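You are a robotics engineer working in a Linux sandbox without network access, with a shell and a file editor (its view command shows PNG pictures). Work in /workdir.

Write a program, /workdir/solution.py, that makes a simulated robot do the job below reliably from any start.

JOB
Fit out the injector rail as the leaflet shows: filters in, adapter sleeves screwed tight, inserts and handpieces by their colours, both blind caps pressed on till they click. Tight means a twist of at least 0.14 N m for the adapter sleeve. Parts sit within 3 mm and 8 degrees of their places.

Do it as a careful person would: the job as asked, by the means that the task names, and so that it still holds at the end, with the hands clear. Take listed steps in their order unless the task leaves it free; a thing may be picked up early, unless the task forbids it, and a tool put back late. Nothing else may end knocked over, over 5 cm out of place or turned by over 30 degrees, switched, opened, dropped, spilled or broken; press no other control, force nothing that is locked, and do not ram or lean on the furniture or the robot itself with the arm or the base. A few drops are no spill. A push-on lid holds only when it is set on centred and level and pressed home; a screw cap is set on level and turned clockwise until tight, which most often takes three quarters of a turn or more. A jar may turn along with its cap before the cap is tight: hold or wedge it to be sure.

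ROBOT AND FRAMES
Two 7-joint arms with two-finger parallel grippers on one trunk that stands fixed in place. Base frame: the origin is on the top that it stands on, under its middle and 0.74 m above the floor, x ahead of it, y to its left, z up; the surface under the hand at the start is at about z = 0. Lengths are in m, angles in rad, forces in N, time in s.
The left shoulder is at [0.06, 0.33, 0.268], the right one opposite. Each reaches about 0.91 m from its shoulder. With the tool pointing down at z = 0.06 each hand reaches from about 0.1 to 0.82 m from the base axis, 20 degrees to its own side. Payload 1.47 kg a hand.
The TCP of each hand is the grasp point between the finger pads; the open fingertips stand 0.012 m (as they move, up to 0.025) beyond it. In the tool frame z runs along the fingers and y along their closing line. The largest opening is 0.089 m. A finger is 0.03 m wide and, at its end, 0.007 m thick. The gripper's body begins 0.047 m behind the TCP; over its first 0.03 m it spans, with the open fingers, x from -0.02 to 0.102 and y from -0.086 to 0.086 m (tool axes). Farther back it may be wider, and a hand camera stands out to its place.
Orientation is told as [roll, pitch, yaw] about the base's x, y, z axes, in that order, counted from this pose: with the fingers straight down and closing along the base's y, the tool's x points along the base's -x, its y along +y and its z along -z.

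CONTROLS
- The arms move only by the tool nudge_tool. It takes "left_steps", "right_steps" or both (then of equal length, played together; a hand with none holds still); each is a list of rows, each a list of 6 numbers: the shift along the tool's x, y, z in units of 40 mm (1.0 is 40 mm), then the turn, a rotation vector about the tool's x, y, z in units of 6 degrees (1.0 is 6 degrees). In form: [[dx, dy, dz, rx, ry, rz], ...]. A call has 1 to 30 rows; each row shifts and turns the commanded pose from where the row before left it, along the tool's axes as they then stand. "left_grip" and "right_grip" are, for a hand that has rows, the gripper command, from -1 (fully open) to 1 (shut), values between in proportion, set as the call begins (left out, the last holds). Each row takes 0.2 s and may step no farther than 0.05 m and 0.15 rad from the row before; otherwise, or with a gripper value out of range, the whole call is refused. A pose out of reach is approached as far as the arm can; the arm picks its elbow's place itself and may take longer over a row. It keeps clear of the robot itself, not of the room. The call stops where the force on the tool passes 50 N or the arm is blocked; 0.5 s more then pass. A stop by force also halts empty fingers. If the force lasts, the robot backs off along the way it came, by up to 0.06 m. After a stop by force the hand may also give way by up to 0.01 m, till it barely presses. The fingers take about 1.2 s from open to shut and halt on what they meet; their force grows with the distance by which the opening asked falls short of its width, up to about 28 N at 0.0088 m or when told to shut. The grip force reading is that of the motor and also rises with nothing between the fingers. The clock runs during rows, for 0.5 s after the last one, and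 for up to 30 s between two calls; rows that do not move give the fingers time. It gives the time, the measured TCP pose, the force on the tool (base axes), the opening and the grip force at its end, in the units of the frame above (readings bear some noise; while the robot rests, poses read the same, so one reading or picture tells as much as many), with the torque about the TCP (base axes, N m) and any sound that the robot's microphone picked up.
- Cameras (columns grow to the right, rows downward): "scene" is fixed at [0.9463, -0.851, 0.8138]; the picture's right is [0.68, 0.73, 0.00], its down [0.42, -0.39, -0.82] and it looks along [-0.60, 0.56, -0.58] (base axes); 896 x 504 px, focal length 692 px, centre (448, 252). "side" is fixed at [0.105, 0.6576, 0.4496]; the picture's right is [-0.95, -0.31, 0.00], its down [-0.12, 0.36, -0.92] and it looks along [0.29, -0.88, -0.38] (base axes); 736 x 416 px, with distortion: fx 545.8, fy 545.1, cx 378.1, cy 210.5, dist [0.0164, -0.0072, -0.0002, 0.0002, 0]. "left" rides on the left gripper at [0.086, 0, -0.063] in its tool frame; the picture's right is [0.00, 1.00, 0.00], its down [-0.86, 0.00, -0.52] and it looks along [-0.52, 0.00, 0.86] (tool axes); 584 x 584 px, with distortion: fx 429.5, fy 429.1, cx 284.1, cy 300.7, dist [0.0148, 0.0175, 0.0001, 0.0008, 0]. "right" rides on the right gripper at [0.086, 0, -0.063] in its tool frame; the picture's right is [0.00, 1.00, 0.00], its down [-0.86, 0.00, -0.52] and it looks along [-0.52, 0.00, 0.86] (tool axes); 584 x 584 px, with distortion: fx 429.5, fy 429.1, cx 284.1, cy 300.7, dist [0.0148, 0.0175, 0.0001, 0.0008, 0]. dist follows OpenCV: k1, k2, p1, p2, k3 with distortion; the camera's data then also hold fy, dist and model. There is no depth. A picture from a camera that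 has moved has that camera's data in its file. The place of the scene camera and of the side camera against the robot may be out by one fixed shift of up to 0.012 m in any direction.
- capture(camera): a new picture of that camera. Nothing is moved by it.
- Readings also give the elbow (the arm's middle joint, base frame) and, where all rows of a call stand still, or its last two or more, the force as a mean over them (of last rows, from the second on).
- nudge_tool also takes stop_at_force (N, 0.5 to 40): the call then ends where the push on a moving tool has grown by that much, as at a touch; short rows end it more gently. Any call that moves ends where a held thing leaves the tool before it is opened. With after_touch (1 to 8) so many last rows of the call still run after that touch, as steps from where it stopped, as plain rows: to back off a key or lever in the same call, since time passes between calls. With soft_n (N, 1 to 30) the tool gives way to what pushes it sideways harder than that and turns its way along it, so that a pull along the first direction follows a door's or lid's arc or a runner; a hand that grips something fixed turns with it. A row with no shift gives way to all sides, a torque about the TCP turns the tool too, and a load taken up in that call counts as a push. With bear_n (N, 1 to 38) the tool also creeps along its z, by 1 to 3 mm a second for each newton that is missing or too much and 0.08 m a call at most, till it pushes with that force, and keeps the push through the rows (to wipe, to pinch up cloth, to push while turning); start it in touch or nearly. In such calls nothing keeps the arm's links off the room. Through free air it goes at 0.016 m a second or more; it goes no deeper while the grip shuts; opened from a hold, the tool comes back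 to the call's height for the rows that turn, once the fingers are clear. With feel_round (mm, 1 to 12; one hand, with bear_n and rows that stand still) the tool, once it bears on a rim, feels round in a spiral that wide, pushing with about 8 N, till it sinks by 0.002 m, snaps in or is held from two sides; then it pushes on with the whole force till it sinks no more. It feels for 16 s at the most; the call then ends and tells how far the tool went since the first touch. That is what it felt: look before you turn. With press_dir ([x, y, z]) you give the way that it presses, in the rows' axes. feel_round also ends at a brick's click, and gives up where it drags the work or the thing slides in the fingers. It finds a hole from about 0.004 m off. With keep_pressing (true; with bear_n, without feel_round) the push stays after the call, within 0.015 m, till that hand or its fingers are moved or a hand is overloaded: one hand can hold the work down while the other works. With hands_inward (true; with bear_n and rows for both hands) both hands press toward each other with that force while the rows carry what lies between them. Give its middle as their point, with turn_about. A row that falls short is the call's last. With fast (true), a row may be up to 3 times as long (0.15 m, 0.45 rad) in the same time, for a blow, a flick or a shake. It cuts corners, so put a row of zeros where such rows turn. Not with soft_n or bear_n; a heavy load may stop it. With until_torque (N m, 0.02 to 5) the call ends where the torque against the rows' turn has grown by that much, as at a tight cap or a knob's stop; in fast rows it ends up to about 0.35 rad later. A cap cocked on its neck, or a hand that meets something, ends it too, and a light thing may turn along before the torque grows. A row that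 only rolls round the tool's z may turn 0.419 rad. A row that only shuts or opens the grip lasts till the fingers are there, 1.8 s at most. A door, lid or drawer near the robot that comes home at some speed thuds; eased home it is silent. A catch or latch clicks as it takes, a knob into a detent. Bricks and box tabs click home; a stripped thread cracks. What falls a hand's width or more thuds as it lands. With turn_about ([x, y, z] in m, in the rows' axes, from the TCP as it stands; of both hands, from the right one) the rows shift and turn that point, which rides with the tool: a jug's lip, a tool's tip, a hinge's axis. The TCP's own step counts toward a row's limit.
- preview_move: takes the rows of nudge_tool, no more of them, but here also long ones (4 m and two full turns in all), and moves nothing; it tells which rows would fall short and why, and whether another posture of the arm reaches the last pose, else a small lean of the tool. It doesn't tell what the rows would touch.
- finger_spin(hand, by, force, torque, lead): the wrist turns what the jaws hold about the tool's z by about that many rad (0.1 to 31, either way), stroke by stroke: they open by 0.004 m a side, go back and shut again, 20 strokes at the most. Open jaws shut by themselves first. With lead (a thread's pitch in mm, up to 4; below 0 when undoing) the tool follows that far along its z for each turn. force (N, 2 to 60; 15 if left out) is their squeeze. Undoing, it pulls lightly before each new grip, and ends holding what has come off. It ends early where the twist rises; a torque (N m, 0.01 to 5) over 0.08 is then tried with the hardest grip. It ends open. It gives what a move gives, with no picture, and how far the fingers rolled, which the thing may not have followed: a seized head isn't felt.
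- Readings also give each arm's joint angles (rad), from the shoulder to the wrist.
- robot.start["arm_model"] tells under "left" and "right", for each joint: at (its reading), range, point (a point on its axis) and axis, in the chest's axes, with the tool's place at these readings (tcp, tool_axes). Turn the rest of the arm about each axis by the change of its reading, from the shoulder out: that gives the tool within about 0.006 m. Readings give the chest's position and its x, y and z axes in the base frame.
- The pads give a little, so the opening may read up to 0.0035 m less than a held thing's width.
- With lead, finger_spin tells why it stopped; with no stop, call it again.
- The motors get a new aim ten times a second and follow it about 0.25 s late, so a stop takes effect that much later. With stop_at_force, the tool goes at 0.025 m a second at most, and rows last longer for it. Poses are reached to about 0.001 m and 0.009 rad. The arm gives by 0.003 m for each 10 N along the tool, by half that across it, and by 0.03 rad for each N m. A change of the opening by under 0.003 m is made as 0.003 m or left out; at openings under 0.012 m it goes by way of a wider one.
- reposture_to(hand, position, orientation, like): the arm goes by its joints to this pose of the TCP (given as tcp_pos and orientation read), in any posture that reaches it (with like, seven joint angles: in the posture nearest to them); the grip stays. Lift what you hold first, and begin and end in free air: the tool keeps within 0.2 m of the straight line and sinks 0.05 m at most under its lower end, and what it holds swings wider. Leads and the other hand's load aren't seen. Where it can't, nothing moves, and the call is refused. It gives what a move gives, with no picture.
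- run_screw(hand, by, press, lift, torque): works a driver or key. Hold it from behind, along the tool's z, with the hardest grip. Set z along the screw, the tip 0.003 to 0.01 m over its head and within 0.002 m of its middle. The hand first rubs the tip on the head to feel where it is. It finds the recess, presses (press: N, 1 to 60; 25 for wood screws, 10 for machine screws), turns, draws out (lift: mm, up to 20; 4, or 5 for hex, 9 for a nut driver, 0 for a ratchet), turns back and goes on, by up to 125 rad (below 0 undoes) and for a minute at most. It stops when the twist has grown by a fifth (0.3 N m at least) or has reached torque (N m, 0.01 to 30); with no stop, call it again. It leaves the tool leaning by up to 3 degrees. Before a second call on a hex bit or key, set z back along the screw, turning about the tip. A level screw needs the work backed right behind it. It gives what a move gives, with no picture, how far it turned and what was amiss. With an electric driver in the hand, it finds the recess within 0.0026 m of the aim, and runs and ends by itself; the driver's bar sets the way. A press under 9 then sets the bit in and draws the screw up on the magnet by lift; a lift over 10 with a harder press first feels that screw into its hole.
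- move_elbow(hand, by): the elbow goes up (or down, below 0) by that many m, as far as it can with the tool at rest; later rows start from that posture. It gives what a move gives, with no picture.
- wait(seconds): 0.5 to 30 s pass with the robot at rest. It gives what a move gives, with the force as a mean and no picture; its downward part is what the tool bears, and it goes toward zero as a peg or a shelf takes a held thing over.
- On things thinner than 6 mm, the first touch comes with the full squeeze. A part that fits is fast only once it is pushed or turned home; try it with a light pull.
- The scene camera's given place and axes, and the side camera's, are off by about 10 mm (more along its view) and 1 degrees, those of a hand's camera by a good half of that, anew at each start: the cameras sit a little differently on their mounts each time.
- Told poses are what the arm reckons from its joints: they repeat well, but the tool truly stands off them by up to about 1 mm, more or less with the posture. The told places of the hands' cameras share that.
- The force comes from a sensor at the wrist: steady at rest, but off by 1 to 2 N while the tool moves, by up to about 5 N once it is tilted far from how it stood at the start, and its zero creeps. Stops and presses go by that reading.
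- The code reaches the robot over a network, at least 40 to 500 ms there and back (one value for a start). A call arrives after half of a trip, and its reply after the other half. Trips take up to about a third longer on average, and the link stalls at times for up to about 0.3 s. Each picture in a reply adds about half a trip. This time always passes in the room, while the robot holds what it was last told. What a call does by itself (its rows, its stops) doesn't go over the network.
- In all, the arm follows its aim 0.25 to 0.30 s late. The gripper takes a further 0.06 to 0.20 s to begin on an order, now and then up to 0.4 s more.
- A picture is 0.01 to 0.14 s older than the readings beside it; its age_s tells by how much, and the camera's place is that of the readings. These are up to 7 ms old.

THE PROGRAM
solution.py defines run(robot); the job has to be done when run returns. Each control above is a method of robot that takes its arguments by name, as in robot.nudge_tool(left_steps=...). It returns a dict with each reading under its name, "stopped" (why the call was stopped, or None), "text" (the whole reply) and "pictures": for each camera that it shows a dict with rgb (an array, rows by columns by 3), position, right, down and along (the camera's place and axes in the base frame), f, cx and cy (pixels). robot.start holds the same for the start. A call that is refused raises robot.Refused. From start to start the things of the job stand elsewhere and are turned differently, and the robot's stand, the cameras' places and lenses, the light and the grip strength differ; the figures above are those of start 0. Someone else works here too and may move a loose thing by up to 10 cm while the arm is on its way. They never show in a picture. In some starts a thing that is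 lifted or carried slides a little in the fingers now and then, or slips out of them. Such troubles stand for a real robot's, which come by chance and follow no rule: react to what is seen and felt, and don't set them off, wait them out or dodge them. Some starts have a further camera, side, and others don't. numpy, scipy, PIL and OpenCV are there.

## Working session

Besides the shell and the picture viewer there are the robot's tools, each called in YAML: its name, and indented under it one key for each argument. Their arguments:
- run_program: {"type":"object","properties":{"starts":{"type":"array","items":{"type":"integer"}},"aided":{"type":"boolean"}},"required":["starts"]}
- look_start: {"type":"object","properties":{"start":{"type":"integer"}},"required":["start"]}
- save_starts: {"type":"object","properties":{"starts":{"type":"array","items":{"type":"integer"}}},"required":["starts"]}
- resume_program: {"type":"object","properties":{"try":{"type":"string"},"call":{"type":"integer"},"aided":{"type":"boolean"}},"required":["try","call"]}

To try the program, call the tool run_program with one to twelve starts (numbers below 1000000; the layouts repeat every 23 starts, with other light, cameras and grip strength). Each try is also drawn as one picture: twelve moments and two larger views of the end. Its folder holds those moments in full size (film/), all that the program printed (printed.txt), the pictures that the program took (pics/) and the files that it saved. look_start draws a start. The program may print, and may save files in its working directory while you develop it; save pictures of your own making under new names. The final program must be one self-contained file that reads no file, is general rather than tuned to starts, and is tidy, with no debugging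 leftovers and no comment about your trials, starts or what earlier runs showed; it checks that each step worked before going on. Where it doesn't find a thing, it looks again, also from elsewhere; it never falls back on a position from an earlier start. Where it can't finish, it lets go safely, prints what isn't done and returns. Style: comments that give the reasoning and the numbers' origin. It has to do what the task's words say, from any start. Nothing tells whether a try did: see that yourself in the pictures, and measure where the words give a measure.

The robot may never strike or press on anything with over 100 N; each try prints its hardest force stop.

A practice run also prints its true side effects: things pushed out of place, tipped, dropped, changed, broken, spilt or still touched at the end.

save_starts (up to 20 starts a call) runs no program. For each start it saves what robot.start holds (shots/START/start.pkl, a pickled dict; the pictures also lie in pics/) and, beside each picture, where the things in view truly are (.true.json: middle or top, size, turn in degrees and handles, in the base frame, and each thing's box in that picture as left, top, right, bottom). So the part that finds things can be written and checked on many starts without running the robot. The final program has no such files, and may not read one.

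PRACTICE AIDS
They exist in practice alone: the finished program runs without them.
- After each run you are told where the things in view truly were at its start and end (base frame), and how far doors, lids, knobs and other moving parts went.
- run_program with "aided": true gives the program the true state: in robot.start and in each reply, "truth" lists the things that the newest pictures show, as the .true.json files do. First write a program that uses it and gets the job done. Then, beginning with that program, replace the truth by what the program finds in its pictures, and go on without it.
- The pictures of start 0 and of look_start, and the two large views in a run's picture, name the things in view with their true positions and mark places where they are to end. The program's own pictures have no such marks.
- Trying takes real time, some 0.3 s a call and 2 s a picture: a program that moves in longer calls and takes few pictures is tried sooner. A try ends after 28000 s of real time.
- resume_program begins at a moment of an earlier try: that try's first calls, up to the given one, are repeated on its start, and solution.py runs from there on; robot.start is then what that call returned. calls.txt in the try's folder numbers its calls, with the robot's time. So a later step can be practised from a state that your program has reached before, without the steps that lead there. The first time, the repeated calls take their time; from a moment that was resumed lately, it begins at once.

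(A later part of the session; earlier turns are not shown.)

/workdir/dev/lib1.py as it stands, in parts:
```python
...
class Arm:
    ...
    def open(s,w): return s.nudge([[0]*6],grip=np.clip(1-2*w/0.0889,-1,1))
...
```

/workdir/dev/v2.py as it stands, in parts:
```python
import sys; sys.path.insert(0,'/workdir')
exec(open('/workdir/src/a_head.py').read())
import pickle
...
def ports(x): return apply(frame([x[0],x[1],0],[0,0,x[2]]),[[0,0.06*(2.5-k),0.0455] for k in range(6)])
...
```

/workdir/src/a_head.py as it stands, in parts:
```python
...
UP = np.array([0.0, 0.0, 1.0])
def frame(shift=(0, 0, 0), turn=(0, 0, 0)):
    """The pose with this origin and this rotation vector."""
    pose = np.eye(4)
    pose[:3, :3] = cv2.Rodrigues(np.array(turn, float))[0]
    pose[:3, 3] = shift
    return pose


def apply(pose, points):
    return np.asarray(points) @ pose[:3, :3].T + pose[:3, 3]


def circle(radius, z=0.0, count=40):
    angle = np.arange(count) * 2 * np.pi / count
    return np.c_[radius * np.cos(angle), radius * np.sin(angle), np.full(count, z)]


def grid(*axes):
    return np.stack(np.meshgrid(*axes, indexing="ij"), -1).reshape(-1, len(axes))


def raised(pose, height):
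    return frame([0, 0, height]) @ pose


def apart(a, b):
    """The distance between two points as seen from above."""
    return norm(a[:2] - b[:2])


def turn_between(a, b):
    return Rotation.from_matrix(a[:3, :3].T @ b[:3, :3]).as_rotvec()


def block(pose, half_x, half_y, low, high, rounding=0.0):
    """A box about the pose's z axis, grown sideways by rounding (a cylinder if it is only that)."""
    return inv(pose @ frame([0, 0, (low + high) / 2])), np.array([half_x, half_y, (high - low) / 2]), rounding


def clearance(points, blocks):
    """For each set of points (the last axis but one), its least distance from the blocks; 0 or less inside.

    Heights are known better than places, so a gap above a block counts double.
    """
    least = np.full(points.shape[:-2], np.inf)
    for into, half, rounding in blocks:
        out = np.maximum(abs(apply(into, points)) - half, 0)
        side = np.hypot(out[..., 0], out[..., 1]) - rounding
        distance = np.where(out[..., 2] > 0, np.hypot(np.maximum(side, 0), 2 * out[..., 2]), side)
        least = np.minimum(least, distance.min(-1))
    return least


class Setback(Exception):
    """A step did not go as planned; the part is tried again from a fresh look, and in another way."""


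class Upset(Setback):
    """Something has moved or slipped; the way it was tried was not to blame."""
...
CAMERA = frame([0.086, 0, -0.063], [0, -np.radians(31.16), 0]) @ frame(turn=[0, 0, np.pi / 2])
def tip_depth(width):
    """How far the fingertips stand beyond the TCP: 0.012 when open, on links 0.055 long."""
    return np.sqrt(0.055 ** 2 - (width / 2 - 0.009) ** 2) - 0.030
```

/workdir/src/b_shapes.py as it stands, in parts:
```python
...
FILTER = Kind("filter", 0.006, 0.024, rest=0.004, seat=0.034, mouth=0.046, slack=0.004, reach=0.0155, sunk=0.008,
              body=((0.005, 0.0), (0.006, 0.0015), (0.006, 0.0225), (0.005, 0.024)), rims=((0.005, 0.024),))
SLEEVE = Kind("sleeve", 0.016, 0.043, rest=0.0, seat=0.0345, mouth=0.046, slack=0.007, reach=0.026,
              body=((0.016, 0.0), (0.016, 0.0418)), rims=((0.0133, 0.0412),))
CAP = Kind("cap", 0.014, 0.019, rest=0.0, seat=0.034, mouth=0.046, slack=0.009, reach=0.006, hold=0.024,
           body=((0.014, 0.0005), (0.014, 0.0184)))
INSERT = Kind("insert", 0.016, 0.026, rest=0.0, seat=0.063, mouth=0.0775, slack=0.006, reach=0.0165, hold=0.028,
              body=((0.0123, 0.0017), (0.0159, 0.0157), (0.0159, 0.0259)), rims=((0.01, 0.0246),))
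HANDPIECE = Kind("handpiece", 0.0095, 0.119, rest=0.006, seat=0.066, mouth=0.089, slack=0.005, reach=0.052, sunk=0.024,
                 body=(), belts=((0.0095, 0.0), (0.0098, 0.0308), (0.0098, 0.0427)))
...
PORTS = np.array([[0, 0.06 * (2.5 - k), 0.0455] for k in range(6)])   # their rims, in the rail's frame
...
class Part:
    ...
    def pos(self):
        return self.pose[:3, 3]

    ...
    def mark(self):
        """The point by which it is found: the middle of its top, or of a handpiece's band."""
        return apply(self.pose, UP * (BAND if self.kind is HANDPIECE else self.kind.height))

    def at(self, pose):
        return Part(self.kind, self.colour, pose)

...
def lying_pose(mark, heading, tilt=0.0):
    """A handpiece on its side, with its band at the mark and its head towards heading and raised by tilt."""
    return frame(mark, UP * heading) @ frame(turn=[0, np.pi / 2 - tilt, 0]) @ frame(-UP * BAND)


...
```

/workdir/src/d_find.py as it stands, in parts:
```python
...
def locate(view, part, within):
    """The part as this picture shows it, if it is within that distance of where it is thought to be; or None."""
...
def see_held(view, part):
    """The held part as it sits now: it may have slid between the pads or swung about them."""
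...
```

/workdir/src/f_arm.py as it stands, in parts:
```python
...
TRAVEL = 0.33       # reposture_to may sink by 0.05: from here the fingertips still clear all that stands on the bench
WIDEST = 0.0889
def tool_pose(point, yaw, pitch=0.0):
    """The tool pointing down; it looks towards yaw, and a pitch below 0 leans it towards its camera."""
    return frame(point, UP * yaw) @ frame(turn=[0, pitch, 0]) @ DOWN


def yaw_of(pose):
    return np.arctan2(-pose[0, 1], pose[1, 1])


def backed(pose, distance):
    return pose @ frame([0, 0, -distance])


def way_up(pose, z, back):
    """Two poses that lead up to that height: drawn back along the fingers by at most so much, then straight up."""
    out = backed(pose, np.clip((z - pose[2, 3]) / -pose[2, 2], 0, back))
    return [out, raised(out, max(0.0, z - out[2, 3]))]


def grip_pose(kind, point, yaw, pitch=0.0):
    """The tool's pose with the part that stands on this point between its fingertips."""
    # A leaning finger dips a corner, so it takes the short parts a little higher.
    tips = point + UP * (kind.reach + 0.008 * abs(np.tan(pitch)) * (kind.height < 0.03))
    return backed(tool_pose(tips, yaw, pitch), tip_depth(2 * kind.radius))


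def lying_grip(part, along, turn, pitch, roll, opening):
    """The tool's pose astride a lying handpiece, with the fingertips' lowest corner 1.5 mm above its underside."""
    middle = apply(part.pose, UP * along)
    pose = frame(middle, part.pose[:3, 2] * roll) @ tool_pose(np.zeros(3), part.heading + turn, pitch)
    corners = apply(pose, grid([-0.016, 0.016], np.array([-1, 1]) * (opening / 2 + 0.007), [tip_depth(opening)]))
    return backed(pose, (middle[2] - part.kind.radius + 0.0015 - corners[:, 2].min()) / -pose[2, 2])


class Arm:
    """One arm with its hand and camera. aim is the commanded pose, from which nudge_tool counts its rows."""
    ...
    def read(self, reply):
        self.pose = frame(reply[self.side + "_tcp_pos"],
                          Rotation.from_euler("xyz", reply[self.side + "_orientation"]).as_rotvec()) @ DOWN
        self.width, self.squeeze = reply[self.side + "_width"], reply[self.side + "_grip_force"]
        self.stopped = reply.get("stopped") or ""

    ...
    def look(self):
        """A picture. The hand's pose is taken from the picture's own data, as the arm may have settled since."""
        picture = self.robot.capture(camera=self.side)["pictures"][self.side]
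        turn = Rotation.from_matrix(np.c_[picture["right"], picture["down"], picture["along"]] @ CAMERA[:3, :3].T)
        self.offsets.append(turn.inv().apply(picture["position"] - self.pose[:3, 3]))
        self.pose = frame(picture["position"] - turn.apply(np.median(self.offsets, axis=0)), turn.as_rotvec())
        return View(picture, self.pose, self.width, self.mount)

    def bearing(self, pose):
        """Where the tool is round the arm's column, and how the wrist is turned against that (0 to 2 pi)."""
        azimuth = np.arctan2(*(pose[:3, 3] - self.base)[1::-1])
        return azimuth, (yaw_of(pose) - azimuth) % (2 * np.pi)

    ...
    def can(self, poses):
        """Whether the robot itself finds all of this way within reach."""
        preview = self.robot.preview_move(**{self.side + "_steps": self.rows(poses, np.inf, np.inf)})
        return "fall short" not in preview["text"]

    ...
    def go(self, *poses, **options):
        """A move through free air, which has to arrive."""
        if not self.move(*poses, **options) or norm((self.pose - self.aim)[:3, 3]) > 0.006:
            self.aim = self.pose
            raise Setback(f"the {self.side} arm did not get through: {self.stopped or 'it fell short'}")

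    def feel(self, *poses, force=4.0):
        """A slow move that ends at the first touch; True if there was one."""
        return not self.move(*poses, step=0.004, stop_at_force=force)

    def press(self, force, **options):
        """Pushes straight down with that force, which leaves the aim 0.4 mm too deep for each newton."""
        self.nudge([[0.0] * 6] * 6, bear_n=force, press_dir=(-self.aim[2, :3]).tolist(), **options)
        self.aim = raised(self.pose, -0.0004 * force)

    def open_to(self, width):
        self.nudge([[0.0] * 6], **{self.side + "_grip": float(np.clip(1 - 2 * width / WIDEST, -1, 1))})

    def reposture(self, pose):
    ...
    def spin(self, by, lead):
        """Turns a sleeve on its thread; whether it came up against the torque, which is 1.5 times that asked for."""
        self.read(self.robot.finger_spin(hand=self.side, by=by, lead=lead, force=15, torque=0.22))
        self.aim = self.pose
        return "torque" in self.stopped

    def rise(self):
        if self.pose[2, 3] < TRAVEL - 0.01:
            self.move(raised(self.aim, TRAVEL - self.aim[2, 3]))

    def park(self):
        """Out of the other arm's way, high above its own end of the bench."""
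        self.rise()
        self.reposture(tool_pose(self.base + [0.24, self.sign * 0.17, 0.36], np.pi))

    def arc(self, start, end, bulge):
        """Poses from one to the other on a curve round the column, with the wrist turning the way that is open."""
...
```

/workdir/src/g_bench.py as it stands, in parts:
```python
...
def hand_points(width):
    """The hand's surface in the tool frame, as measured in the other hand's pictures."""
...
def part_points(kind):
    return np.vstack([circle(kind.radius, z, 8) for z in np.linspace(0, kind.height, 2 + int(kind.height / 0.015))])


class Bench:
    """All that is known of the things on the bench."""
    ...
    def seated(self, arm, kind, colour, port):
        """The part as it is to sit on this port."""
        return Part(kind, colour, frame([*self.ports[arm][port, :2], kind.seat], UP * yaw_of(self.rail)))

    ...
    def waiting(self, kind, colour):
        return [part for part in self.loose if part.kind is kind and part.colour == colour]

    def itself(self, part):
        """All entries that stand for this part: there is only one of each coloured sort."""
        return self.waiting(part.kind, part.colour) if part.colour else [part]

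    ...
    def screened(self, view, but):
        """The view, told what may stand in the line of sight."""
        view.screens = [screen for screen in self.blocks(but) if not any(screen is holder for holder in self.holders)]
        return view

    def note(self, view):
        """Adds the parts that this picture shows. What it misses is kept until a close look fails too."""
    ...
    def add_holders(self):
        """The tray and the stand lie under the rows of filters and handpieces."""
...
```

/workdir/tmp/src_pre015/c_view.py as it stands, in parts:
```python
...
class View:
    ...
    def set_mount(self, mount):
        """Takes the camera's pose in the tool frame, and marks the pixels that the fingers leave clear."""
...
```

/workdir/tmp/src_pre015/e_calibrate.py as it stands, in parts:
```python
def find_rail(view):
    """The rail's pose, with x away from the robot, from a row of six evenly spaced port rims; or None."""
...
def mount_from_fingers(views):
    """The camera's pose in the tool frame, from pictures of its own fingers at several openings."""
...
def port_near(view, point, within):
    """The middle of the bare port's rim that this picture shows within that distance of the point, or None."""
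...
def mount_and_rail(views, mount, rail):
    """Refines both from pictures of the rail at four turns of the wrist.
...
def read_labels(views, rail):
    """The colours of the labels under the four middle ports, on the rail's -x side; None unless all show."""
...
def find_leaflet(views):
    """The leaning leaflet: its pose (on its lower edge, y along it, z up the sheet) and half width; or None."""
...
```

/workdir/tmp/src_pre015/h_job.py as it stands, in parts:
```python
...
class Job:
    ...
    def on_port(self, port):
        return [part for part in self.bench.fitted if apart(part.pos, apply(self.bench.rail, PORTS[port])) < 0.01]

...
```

```bash
cd /workdir && git mv 2>/dev/null; rm src/h_job.py && python3 - <<'E'
def between(f,a,b,new):
    s=open(f).read(); i=s.index(a); j=s.index(b,i) if b else len(s); open(f,'w').write(s[:i]+new+s[j:])
between('src/a_head.py','def clearance(','class Setback','''def clearance(points, blocks, enough=0.06):
    """For each set of points (the last axis but one), its least distance from the blocks; 0 or less inside.

    Heights are known better than places, so a gap above a block counts double.
    """
    least, flat = np.full(points.shape[:-2], enough), points.reshape(-1, 3)
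    corners = grid(*np.c_[flat.min(0), flat.max(0)])
    for into, half, rounding in blocks:
        bounds = apply(into, corners)
        if (np.maximum(bounds.min(0), -bounds.max(0)) < half + rounding + enough).all():
            out = np.maximum(abs(apply(into, points)) - half, 0)
            side = np.hypot(out[..., 0], out[..., 1]) - rounding
            distance = np.where(out[..., 2] > 0, np.hypot(np.maximum(side, 0), 2 * out[..., 2]), side)
            least = np.minimum(least, distance.min(-1))
    return least


''')
E
cat > src/h_plan.py <<'E'


# ---------------------------------------------------------------------------------------------
# Planning: which hand takes a part, how, and along which way
# ---------------------------------------------------------------------------------------------

YAWS = np.radians(np.arange(0, 360, 10))
PITCHES = np.radians([0, -10, 10, -18, 18, -26, -34, -42])   # the hand leans only where it can't get there upright
HOVER = 0.055   # from this high over its seat, a held part no longer hides the seat from the camera


def standoff(part, grip):
    """The pose on the way to this grip from which the part is looked at, with the fingertips 0.03 above it."""
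    return backed(grip, (0.045 if part.lying else part.kind.height - part.kind.reach + 0.03) / -grip[2, 2])


def way_out(part, grip, z=TRAVEL):
    """The way up from a grip. A part may stand under an overhang, so the hand first draws well back."""
    return way_up(grip, z, 0.075 if part.lying else 0.15)


def lifted(part, grip):
    """The grip raised until the part is out of its holder."""
    return raised(grip, part.kind.sunk + 0.005)


def tilts(first, second):
    """How alike two poses of the tool are turned: 1 if the same, near 0 if they differ by a radian."""
    return np.exp(-(norm(turn_between(first, second)) / 0.5) ** 2)


@dataclass
class Move:
    """One part from one place to another."""
    arm: Arm
    part: Part
    target: Part        # the same part as it is to end
    held: np.ndarray    # its pose in the tool frame
    opening: float
    hover: float        # the carry ends this far above the target; 0 if it is only drawn along the bench
    port: int = None    # None for a move to another spot on the bench

    @property
    def grip(self):
        return self.part.pose @ inv(self.held)

    @property
    def goal(self):
        return self.target.pose @ inv(self.held)


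class Planner:
    def __init__(self, arms, bench):
        self.arms, self.bench = arms, bench
        self.failed = []    # moves that did not work for the part at hand

    def costs(self, arm, paths, opening, but):
        """How awkward each of these paths of the hand is, and inf where it won't do.

        Less than 12 mm between the hand and anything else costs, and so do a joint within 0.4 rad of its
        stop and work near the other arm.
        """
        paths = np.array(paths)
        leeway = np.minimum(arm.leeway(paths[:, 0]), arm.leeway(paths[:, -1]))
        costs, able = np.full(len(paths), np.inf), leeway > 0.02
        if able.any():
            points = np.array([np.vstack([apply(pose, hand_points(opening)) for pose in path]) for path in paths[able]])
            room = clearance(points, self.bench.blocks(but), 0.012)
            crowding = np.maximum(0.3 - norm(paths[able, 0, :2, 3] - arm.base[:2] * [1, -1], axis=1), 0)
            cost = (0.012 - room) / 0.004 + np.maximum(0.4 - leeway[able], 0) + 10 * crowding
            costs[able] = np.where((room > 0.0005) & (points[..., 2].min(1) > 0.001), cost, np.inf)
        return costs

    def taking_costs(self, arm, part, grips, opening):
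        paths, sights = [], []
        for grip in grips:
            out, top = way_out(part, lifted(part, grip))
            paths.append([grip, lifted(part, grip), backed(grip, 0.04), standoff(part, grip), out, top])
            sights.append(np.linspace(part.mark, apply(standoff(part, grip), CAMERA[:3, 3]), 20))
        costs = self.costs(arm, paths, opening, self.bench.itself(part))
        costs += 2 * (clearance(np.array(sights), self.bench.blocks(self.bench.itself(part))) < 0.003)
        if part.kind is HANDPIECE and not part.lying:
            # Its head has to point roughly along the pads, or it meets the finger links.
            askew = np.arcsin(np.minimum(abs(np.array(grips)[:, :3, 1] @ part.pose[:3, 0]), 1))
            costs = np.where(askew < np.radians(35), costs + 2 * askew, np.inf)
        for move in self.failed:
            if move.arm is arm and apart(move.part.pos, part.pos) < 0.02:
                costs += [0.5 + 2 * tilts(move.grip, grip) for grip in grips]
        return costs

    def giving_costs(self, moves):
        arm, part, port, paths = moves[0].arm, moves[0].part, moves[0].port, []
        for move in moves:
            goal = move.goal
            # Sleeves are screwed, and caps and inserts pressed, with the hand upright.
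            upright = tool_pose(goal[:3, 3], yaw_of(goal)) if part.kind in (SLEEVE, CAP, INSERT) else goal
            paths.append([goal, upright, backed(goal, 0.04), standoff(move.target, goal), raised(goal, move.hover)])
        but = self.bench.itself(part) + ([] if port is None else self.bench.on_port(port))
        costs = self.costs(arm, paths, moves[0].opening, but)
        for failed in self.failed:
            costs += [(failed.arm is arm) * tilts(failed.goal, path[0]) for path in paths]
        return costs

    def options(self, arm, part, grips, places, opening, hover, port=None):
        """(cost, move) for the better ones of these grips, each with each of these poses for the part."""
        taking = self.taking_costs(arm, part, grips, opening)
        pairs = [(taking[k], Move(arm, part, part.at(place), inv(grips[k]) @ part.pose, opening, hover, port))
                 for k in np.argsort(taking)[:max(2, 36 // max(len(places), 1))] if np.isfinite(taking[k])
                 for place in places]
        giving = self.giving_costs([move for _, move in pairs]) if pairs else []
        return [(first + second + 0.1 * norm(turn_between(move.grip, move.goal)), move)
                for (first, move), second in zip(pairs, giving) if np.isfinite(second)]

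    def fitting(self, parts, port, busy, turns):
        """Moves that bring one of these upright parts to the port, turned by one of these angles against the rail."""
        kind, options = parts[0].kind, []
        for pitch in PITCHES:
            if any(cost < 4 * abs(pitch) + 0.3 for cost, _ in options):
                break
            for arm, part in product(self.arms, parts):
                seat = self.bench.seated(arm, kind, part.colour, port).pose
                grips = [grip_pose(kind, part.pos, part.heading + yaw, pitch) for yaw in YAWS]
                found = self.options(arm, part, grips, [seat @ frame(turn=UP * turn) for turn in turns],
                                     kind.opening, kind.mouth - kind.seat + HOVER, port)
                options += [(cost + 4 * abs(pitch) + 0.25 * (arm is not busy), move) for cost, move in found]
        return options

    # A hand can't turn a lying handpiece upright from above: it would end level, with its body in the bench.
    # So it takes it leaning towards the head, and sets it on its end leaning the other way.

    @staticmethod
    def leaning_grips(part):
        return [lying_grip(part, 0.04, 0, pitch, 0, HANDPIECE.opening) for pitch in np.radians([52, 58, 47])]

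    def room(self, part, poses):
        """How much space the part has round it in each of these poses."""
        points = np.array([apply(pose, part_points(part.kind)) for pose in poses])
        return clearance(points, self.bench.blocks(self.bench.itself(part)))

    def standing_up(self, part):
        """Moves that stand a lying handpiece on its end in a clearing."""
        if self.room(part, [part.pose])[0] < 0.002 or part.mark[2] > HANDPIECE.radius + 0.002:
            return []   # it may be propped on something, at an angle that isn't known well enough
        places = [frame(spot, UP * yaw) for spot in self.bench.clearings if self.room(part, [frame(spot)])[0] > 0.04
                  for yaw in YAWS[::4]]
        return sum((self.options(arm, part, self.leaning_grips(part), places, HANDPIECE.opening, HOVER)
                    for arm in self.arms), [])

    def laying_out(self, part):
        """Moves that lay a handpiece down in a clearing, where there is room to stand it up."""
        laid = [part.at(lying_pose(spot + UP * HANDPIECE.radius, yaw)) for spot in self.bench.clearings for yaw in YAWS[::4]]
        laid = [new for new in laid if self.room(part, [new.pose])[0] > 0.025]
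        if not laid:
            return []
        paths = [[grip, *way_out(new, grip)] for new in laid for grip in self.leaning_grips(new)[:1]]
        ease = np.min([self.costs(arm, paths, HANDPIECE.opening, self.bench.itself(part)) for arm in self.arms], axis=0)
        places = [laid[k].pose for k in np.argsort(ease)[:12] if np.isfinite(ease[k])]
        grips = [lying_grip(part, along, turn, pitch, 0, HANDPIECE.opening)
                 for along, turn, pitch in grid([0.045, 0.03, 0.06], [0, np.pi], np.radians([0, -20, 20]))]
        return sum((self.options(arm, part, grips, places, HANDPIECE.opening, HOVER) for arm in self.arms), [])

    def drawing_out(self, part):
        """Moves that nip a handpiece where it lies too close to something, and draw it 0.05 along the bench."""
        shifts, opening = circle(0.05, count=12), 2 * HANDPIECE.radius + 0.005
        room = np.array([self.room(part, [frame(share * shift) @ part.pose for share in (0.1, 0.3, 0.6, 1)])
                         for shift in shifts])
        free = room.min(1) > self.room(part, [part.pose])[0] - 0.001
        places = [frame(shifts[k]) @ part.pose for k in np.argsort(-room.sum(1))[:3] if free[k]]
        grips = [lying_grip(part, along, turn, 0, roll, opening)
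                 for along, turn, roll in grid([0.045, 0.02, 0.06], [0, np.pi], np.radians([0, -18, 18, -33, 33]))]
        return sum((self.options(arm, part, grips, places, opening, 0.0) for arm in self.arms), [])

    def next_move(self, parts, port, busy):
        """The best move towards getting one of these parts onto the port, or None."""
        upright, options = [part for part in parts if not part.lying], []
        if upright:
            # A handpiece is to face as on the leaflet; the other parts are round.
            options = upright[0].kind is HANDPIECE and self.fitting(upright, port, busy, [0])
            options = options or self.fitting(upright, port, busy, YAWS[::2])
        for part, moves in product(parts, (self.standing_up, self.laying_out, self.drawing_out)):
            if part.lying and not any(cost < 4 for cost, _ in options):
                options += [(cost + 0.25 * (move.arm is not busy), move) for cost, move in moves(part)]
        return min(options, key=lambda option: option[0])[1] if options else None

    def route(self, move):
        """The way from the grip to above the goal, as low as is safe, so that a part that slips has little way to fall."""
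        arm, part, end = move.arm, move.part, raised(move.goal, move.hover)
        if not move.hover:
            return [move.grip, end]
        start, blocks = lifted(part, move.grip), self.bench.blocks(self.bench.itself(part))
        load = apply(move.held, part_points(part.kind))
        if part.kind is HANDPIECE:   # its smooth taper may slide down between the pads
            load = np.vstack([load, apply(move.held, circle(part.kind.radius, -0.03, 8))])
        body, best = np.vstack([hand_points(2 * part.kind.radius), load]), (0.003, None)
        for z, bulge in product(np.arange(max(start[2, 3], end[2, 3]), TRAVEL + 0.04, 0.03), (0, 0.08, -0.08, -0.15)):
            out, top = way_out(part, start, z)
            over = [top] + arm.arc(top, raised(end, z - end[2, 3]), bulge)
            room = clearance(np.vstack([apply(pose, body) for pose in over]), blocks, 0.02)
            if room > best[0] and arm.leeway(over).min() > 0:
                best = room, [start, out, *over, end]
                if room >= 0.02:
                    break
        return best[1]
E
cat > src/i_job.py <<'E'


# ---------------------------------------------------------------------------------------------
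# The job
# ---------------------------------------------------------------------------------------------

class Job:
    def __init__(self, robot):
        self.arms = [Arm(robot, "left"), Arm(robot, "right")]
        self.arm = None         # the arm that is at work; the other one is parked
        self.bench = Bench(self.arms)
        self.planner = Planner(self.arms, self.bench)
        self.colours = None     # of the four middle ports
        self.missed = None      # where a part was last missed or lost
        self.done = {}          # for each step that is done, its part

    def bring(self, arm, pose):
        """Takes an empty hand to a pose high above the bench."""
        if self.arm not in (None, arm):
            self.arm.park()
        self.arm = arm
        arm.rise()
        arm.reposture(pose)

    # ---- Looking round ----

    def look_from(self, spot, pitch, yaw=None):
        """A picture from 0.42 above this spot, by the arm and the turn of the wrist that come easiest; or None."""
        options = []
        poses = [tool_pose([*spot[:2], 0.42], turn, pitch) @ frame(-CAMERA[:3, 3]) for turn in YAWS]
        points = np.array([apply(pose, hand_points(WIDEST)) for pose in poses])
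        free = clearance(points, self.bench.robot + self.bench.boards) > 0.03
        for arm in self.arms:
            leeway = np.where(free, arm.leeway(poses), -1)
            costs = 0.6 * (arm is not self.arm) + 2 * (apart(spot, arm.base * [1, -1, 1]) < 0.3) - np.minimum(leeway, 0.6)
            costs += 0 if yaw is None else abs((YAWS - yaw + np.pi) % (2 * np.pi) - np.pi)
            options += [(cost, arm, pose) for cost, pose, left in zip(costs, poses, leeway) if left > 0.1]
        for _, arm, pose in sorted(options, key=lambda option: option[0])[:12:4]:
            try:
                self.bring(arm, pose)
            except Setback:
                continue
            if arm.width < 0.08:
                arm.open_to(WIDEST)
            return arm.look()
        return None

    def calibrate(self, arm, rail):
        """Four pictures from over the rail's middle, each at another opening and a quarter turn on."""
        middle, views = rail[:3, 3], []
        azimuth, _ = arm.bearing(rail)
        self.bring(arm, tool_pose(middle + UP * TRAVEL, azimuth + np.pi / 4))
        for quarter, width in enumerate((WIDEST, 0.065, 0.045, 0.03)):
            arm.open_to(width)
            arm.reposture(tool_pose(middle + UP * 0.19, azimuth + np.pi / 4 + quarter * np.pi / 2))
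            views.append(arm.look())
        arm.mount, rail = mount_and_rail(views, mount_from_fingers(views), rail)
        for view in views:
            view.set_mount(arm.mount)
        return rail, views

    def survey_rail(self):
        """Finds the rail, calibrates both cameras over it and reads its labels."""
        for spot in grid([0.26, 0.4, 0.15], [-0.2, 0.0, -0.1, 0.1, -0.3, 0.25]):
            view = self.look_from(spot, 0.35, np.pi / 2)
            rail = view and find_rail(view)
            if rail is None:
                continue
            try:
                rails, views = {}, []
                for arm in sorted(self.arms, key=lambda arm: arm is not self.arm):
                    rails[arm], seen = self.calibrate(arm, rail)
                    rail, views = rails[arm], views + seen
            except Setback:
                continue
            for side in (np.eye(4), frame(turn=UP * np.pi)):
                self.colours = read_labels(views, rail @ side)
                if self.colours:
                    self.bench.rail = rail @ side
                    self.bench.ports = {arm: apply(rails[arm] @ side, PORTS) for arm in self.arms}
                    return
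        raise Setback("the rail with its four coloured labels was not found")

    def survey_parts(self):
        """Slanting pictures along the rail show the parts, the handpieces' bands and the leaflet behind them."""
        bench, rail = self.bench, self.bench.rail
        stations = np.linspace(-0.3, 0.3, 5) * np.sign((rail[:3, 3] - self.arm.base) @ rail[:3, 1])
        views = [self.look_from(apply(rail, [-0.1, y, 0]), 0.17, yaw_of(rail)) for y in stations]
        views = [view for view in views if view]
        leaflet = find_leaflet(views)
        if leaflet:
            bench.boards = [block(leaflet[0] @ frame([0.047, 0, 0]), 0.05, leaflet[1], -0.01, 0.31)]
        for view in views:
            bench.note(view)
        bench.add_holders()

    def search(self, kind, colour):
        """The waiting parts of this sort. If none is known, it looks from more and more places until it sees one."""
        bench = self.bench
        near = bench.rail[:3, 3] if self.missed is None else self.missed
        spots = apply(bench.rail, grid([-0.3, -0.08, 0.12], [-0.48, -0.26, 0, 0.26, 0.48], [0]))
        for spot in [near] + sorted(spots, key=lambda spot: apart(spot, near)):
            view = not bench.waiting(kind, colour) and self.look_from(spot, 0.4, yaw_of(bench.rail))
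            if view:
                bench.note(view)
        return bench.waiting(kind, colour)

    def sits(self, kind, colour, port):
        """Whether such a part sits on the port, as seen from where the hand is or else from either side."""
        bench = self.bench
        for y in (None, -0.08, 0.08):
            spot = None if y is None else apply(bench.rail, PORTS[port] + [-0.15, y, 0])
            view = self.arm.look() if y is None else self.look_from(spot, 0.2, yaw_of(bench.rail))
            target = bench.seated(self.arm, kind, colour, port)
            seen = view and locate(bench.screened(view, bench.on_port(port)), target, 0.004)
            if seen and apart(seen.pos, target.pos) < 0.0025:
                return True
        return False

    # ---- Moving one part ----

    def take(self, move):
        """Looks at the part from above and from close by, and shuts the fingers on it; gives the way on."""
        arm, part, bench = move.arm, move.part, self.bench
        out, top = way_out(part, move.grip)
        self.bring(arm, top)
        bench.note(arm.look())
        if part not in bench.loose or np.isinf(self.planner.taking_costs(arm, part, [move.grip], move.opening)[0]):
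            raise Upset("things have been moved")
        way = self.planner.route(move)
        if not way or not arm.can([out, move.grip, *way, move.goal]):
            raise Setback(f"the {arm.side} arm can't reach all of the way")
        arm.open_to(move.opening)
        try:
            arm.go(out, standoff(part, move.grip))
            seen = locate(bench.screened(arm.look(), bench.itself(part)), part, 0.008)
            bench.loose.remove(part)
            if seen is None:
                self.missed = part.pos
                raise Setback("it is not where it was")
            move.part = seen
            bench.loose.append(seen)
            if arm.feel(backed(move.grip, 0.02), move.grip) and norm((arm.pose - move.grip)[:3, 3]) > 0.003:
                raise Setback("the fingers met something on the way down")
            move.held = inv(arm.pose) @ seen.pose
            move.held[1, 3] = 0     # the pads centre it
            arm.open_to(part.kind.hold)
            # The pads give by up to 3.5 mm, rubber is squeezed by 4 mm, and the handpieces taper.
            if not (arm.holding and -0.007 < arm.width - 2 * part.kind.radius < 0.002):
                raise Setback("the fingers did not close on it")
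        except Setback:
            arm.open_to(move.opening)
            arm.move(standoff(part, move.grip), out)
            raise
        bench.loose.remove(seen)
        return [lifted(seen, arm.aim)] + way[1:]

    def line_up(self, move):
        """Measures the part in the fingers, and its port by what lies right under it."""
        arm, bench, port = move.arm, self.bench, move.port
        view = bench.screened(arm.look(), [] if port is None else bench.on_port(port))
        move.held = inv(view.hand) @ see_held(view, move.part.at(view.hand @ move.held)).pose
        if port is None:
            return
        expected, below = bench.ports[arm][port], bench.on_port(port)
        if not below:
            middle = port_near(view, expected, 0.003)
        else:
            # A filter has play in its port and shows its middle poorly.
            top = bench.seated(arm, below[-1].kind, below[-1].colour, port)
            seen = top.kind is not FILTER and locate(view, top, 0.003)
            middle = seen.pos if seen and apart(seen.pos, expected) < 0.003 else None
        if middle is not None:
            bench.ports[arm][port, :2] = move.target.pose[:2, 3] = middle[:2]

    def set_in(self, move):
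        """Lowers the held part until it rests in or on its seat; from the second try on it feels round a rim."""
        arm, kind = move.arm, move.part.kind
        for attempt in range(4):
            self.line_up(move)
            arm.go(raised(move.goal, move.hover), step=0.015)
            arm.feel(raised(move.goal, -0.004))
            if attempt > 0 and arm.pose[2, 3] - move.goal[2, 3] > kind.slack:
                arm.press(8, feel_round=4)
            if arm.pose[2, 3] - move.goal[2, 3] < kind.slack:
                return
            arm.go(raised(move.goal, move.hover), step=0.015)
        raise Setback("it does not go in")

    def set_down(self, move):
        """Lowers the held part until it touches the bench."""
        if not move.target.lying:
            self.line_up(move)
        move.arm.go(raised(move.goal, move.hover), step=0.015)
        move.arm.feel(raised(move.goal, -0.015))

    def let_go(self, move, part):
        """Opens the hand and draws it back from the part, which is left as given."""
        arm = move.arm
        arm.open_to(move.opening if move.port is not None or part.lying else 0.05)
        arm.move(standoff(part, arm.aim), step=0.02)
        arm.aim = arm.pose

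    def put_back(self, move, way):
        """Back the way it came and down by touch, since it may hang lower than it did."""
        arm = move.arm
        reached = int(np.argmin([norm((pose - arm.pose)[:3, 3]) for pose in way]))
        if reached > 0:
            arm.move(*way[reached:0:-1])
        arm.feel(way[0], move.grip)
        self.let_go(move, move.part)
        arm.move(way_out(move.part, arm.aim)[0])
        self.bench.loose.append(move.part)

    def transfer(self, move):
        """Takes the part and brings it to rest at its target, still held."""
        arm, way = move.arm, self.take(move)
        width = arm.width
        try:
            if not move.hover:
                arm.feel(move.goal, force=10)
                return
            arm.go(way[0], step=0.015)
            if arm.width < width - 0.001:
                raise Upset("it slid in the fingers")
            arm.go(*way[1:])
            if move.port is None:
                self.set_down(move)
            else:
                self.set_in(move)
        except Setback:
            if arm.holding:
                self.put_back(move, way)
                raise
            self.missed = arm.pose[:3, 3]
            raise Upset("it slipped out of the fingers") from None

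    # ---- Making it fast ----

    def screw(self, move, afresh):
        """Takes the sleeve again, centred on its port, and turns it tight. Its thread takes three turns of 1.5 mm."""
        arm = move.arm
        arm.open_to(SLEEVE.opening)
        arm.go(grip_pose(SLEEVE, move.target.pos + UP * 0.004, yaw_of(arm.aim)), step=0.015)
        arm.open_to(0)
        if afresh:
            arm.spin(-13.0, -1.5)
            arm.open_to(0)
        arm.press(6)
        return any(arm.spin(13.0, 1.5) for _ in range(3))

    def press_on(self, move, force):
        """Presses on the part's top with the shut fingertips; gives how far that then stands above its place."""
        arm = move.arm
        pose = backed(tool_pose(move.target.mark, yaw_of(arm.aim)), tip_depth(0))
        arm.open_to(0)
        arm.go(raised(pose, 0.02), step=0.015)
        arm.feel(raised(pose, -0.004))
        if force:
            arm.press(force)
            arm.move(raised(pose, 0.015), step=0.015)
            arm.feel(raised(pose, -0.004))
        gap = arm.pose[2, 3] - pose[2, 3]
        arm.move(raised(pose, 0.05))
        arm.open_to(move.opening)
        return gap

    def fasten(self, move):
        """Makes the part fast and lets go of it; whether it went home."""
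        kind = move.part.kind
        if kind in (FILTER, HANDPIECE):
            move.arm.press(5 if kind is FILTER else 12)
            self.let_go(move, move.target)
            return True
        if kind is not SLEEVE:
            self.let_go(move, move.target)
        for attempt in range(3):
            tight = kind is not SLEEVE or self.screw(move, afresh=attempt > 0)
            if kind is SLEEVE:
                self.let_go(move, move.target)
            # A cap snaps on under 35 N at the most. One that has not stands over 4 mm high, as does a cocked sleeve.
            if self.press_on(move, {SLEEVE: 0, CAP: 38, INSERT: 15}[kind]) < 0.003 and tight:
                return True
        return False

    # ---- The steps ----

    def fit(self, kind, colour, port):
        """Brings a part to the port and makes it fast, with as many moves and new tries as that takes."""
        bench, self.planner.failed = self.bench, []
        for _ in range(20):
            parts = self.search(kind, colour)
            for part in parts:
                if kind is HANDPIECE and not part.lying and part.pos[2] < 0.002:
                    self.see_heading(part)
            move = self.planner.next_move(parts, port, self.arm)
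            if move is None:
                return
            home = True
            try:
                self.transfer(move)
                if move.port is None:
                    left = move.target.at(frame(((move.arm.pose - move.goal)[:3, 3]) * [1, 1, 0]) @ move.target.pose)
                    self.let_go(move, left)
                    bench.loose.append(left)
                    continue
                home = self.fasten(move)
            except Setback as setback:
                print(f"{move.part}: {setback}")
                if not isinstance(setback, Upset):
                    self.planner.failed.append(move)
                if move.part in bench.loose or self.missed is not move.arm.pose[:3, 3].base:
                    continue
            if self.sits(kind, colour, port):
                bench.fitted.append(bench.seated(self.arm, kind, colour, port))
                if not kind.sunk:
                    bench.clearings.append(move.part.pos)
                if home:
                    self.done[kind, colour, port] = bench.fitted[-1]
                return
E
```

```text
(no output)
```

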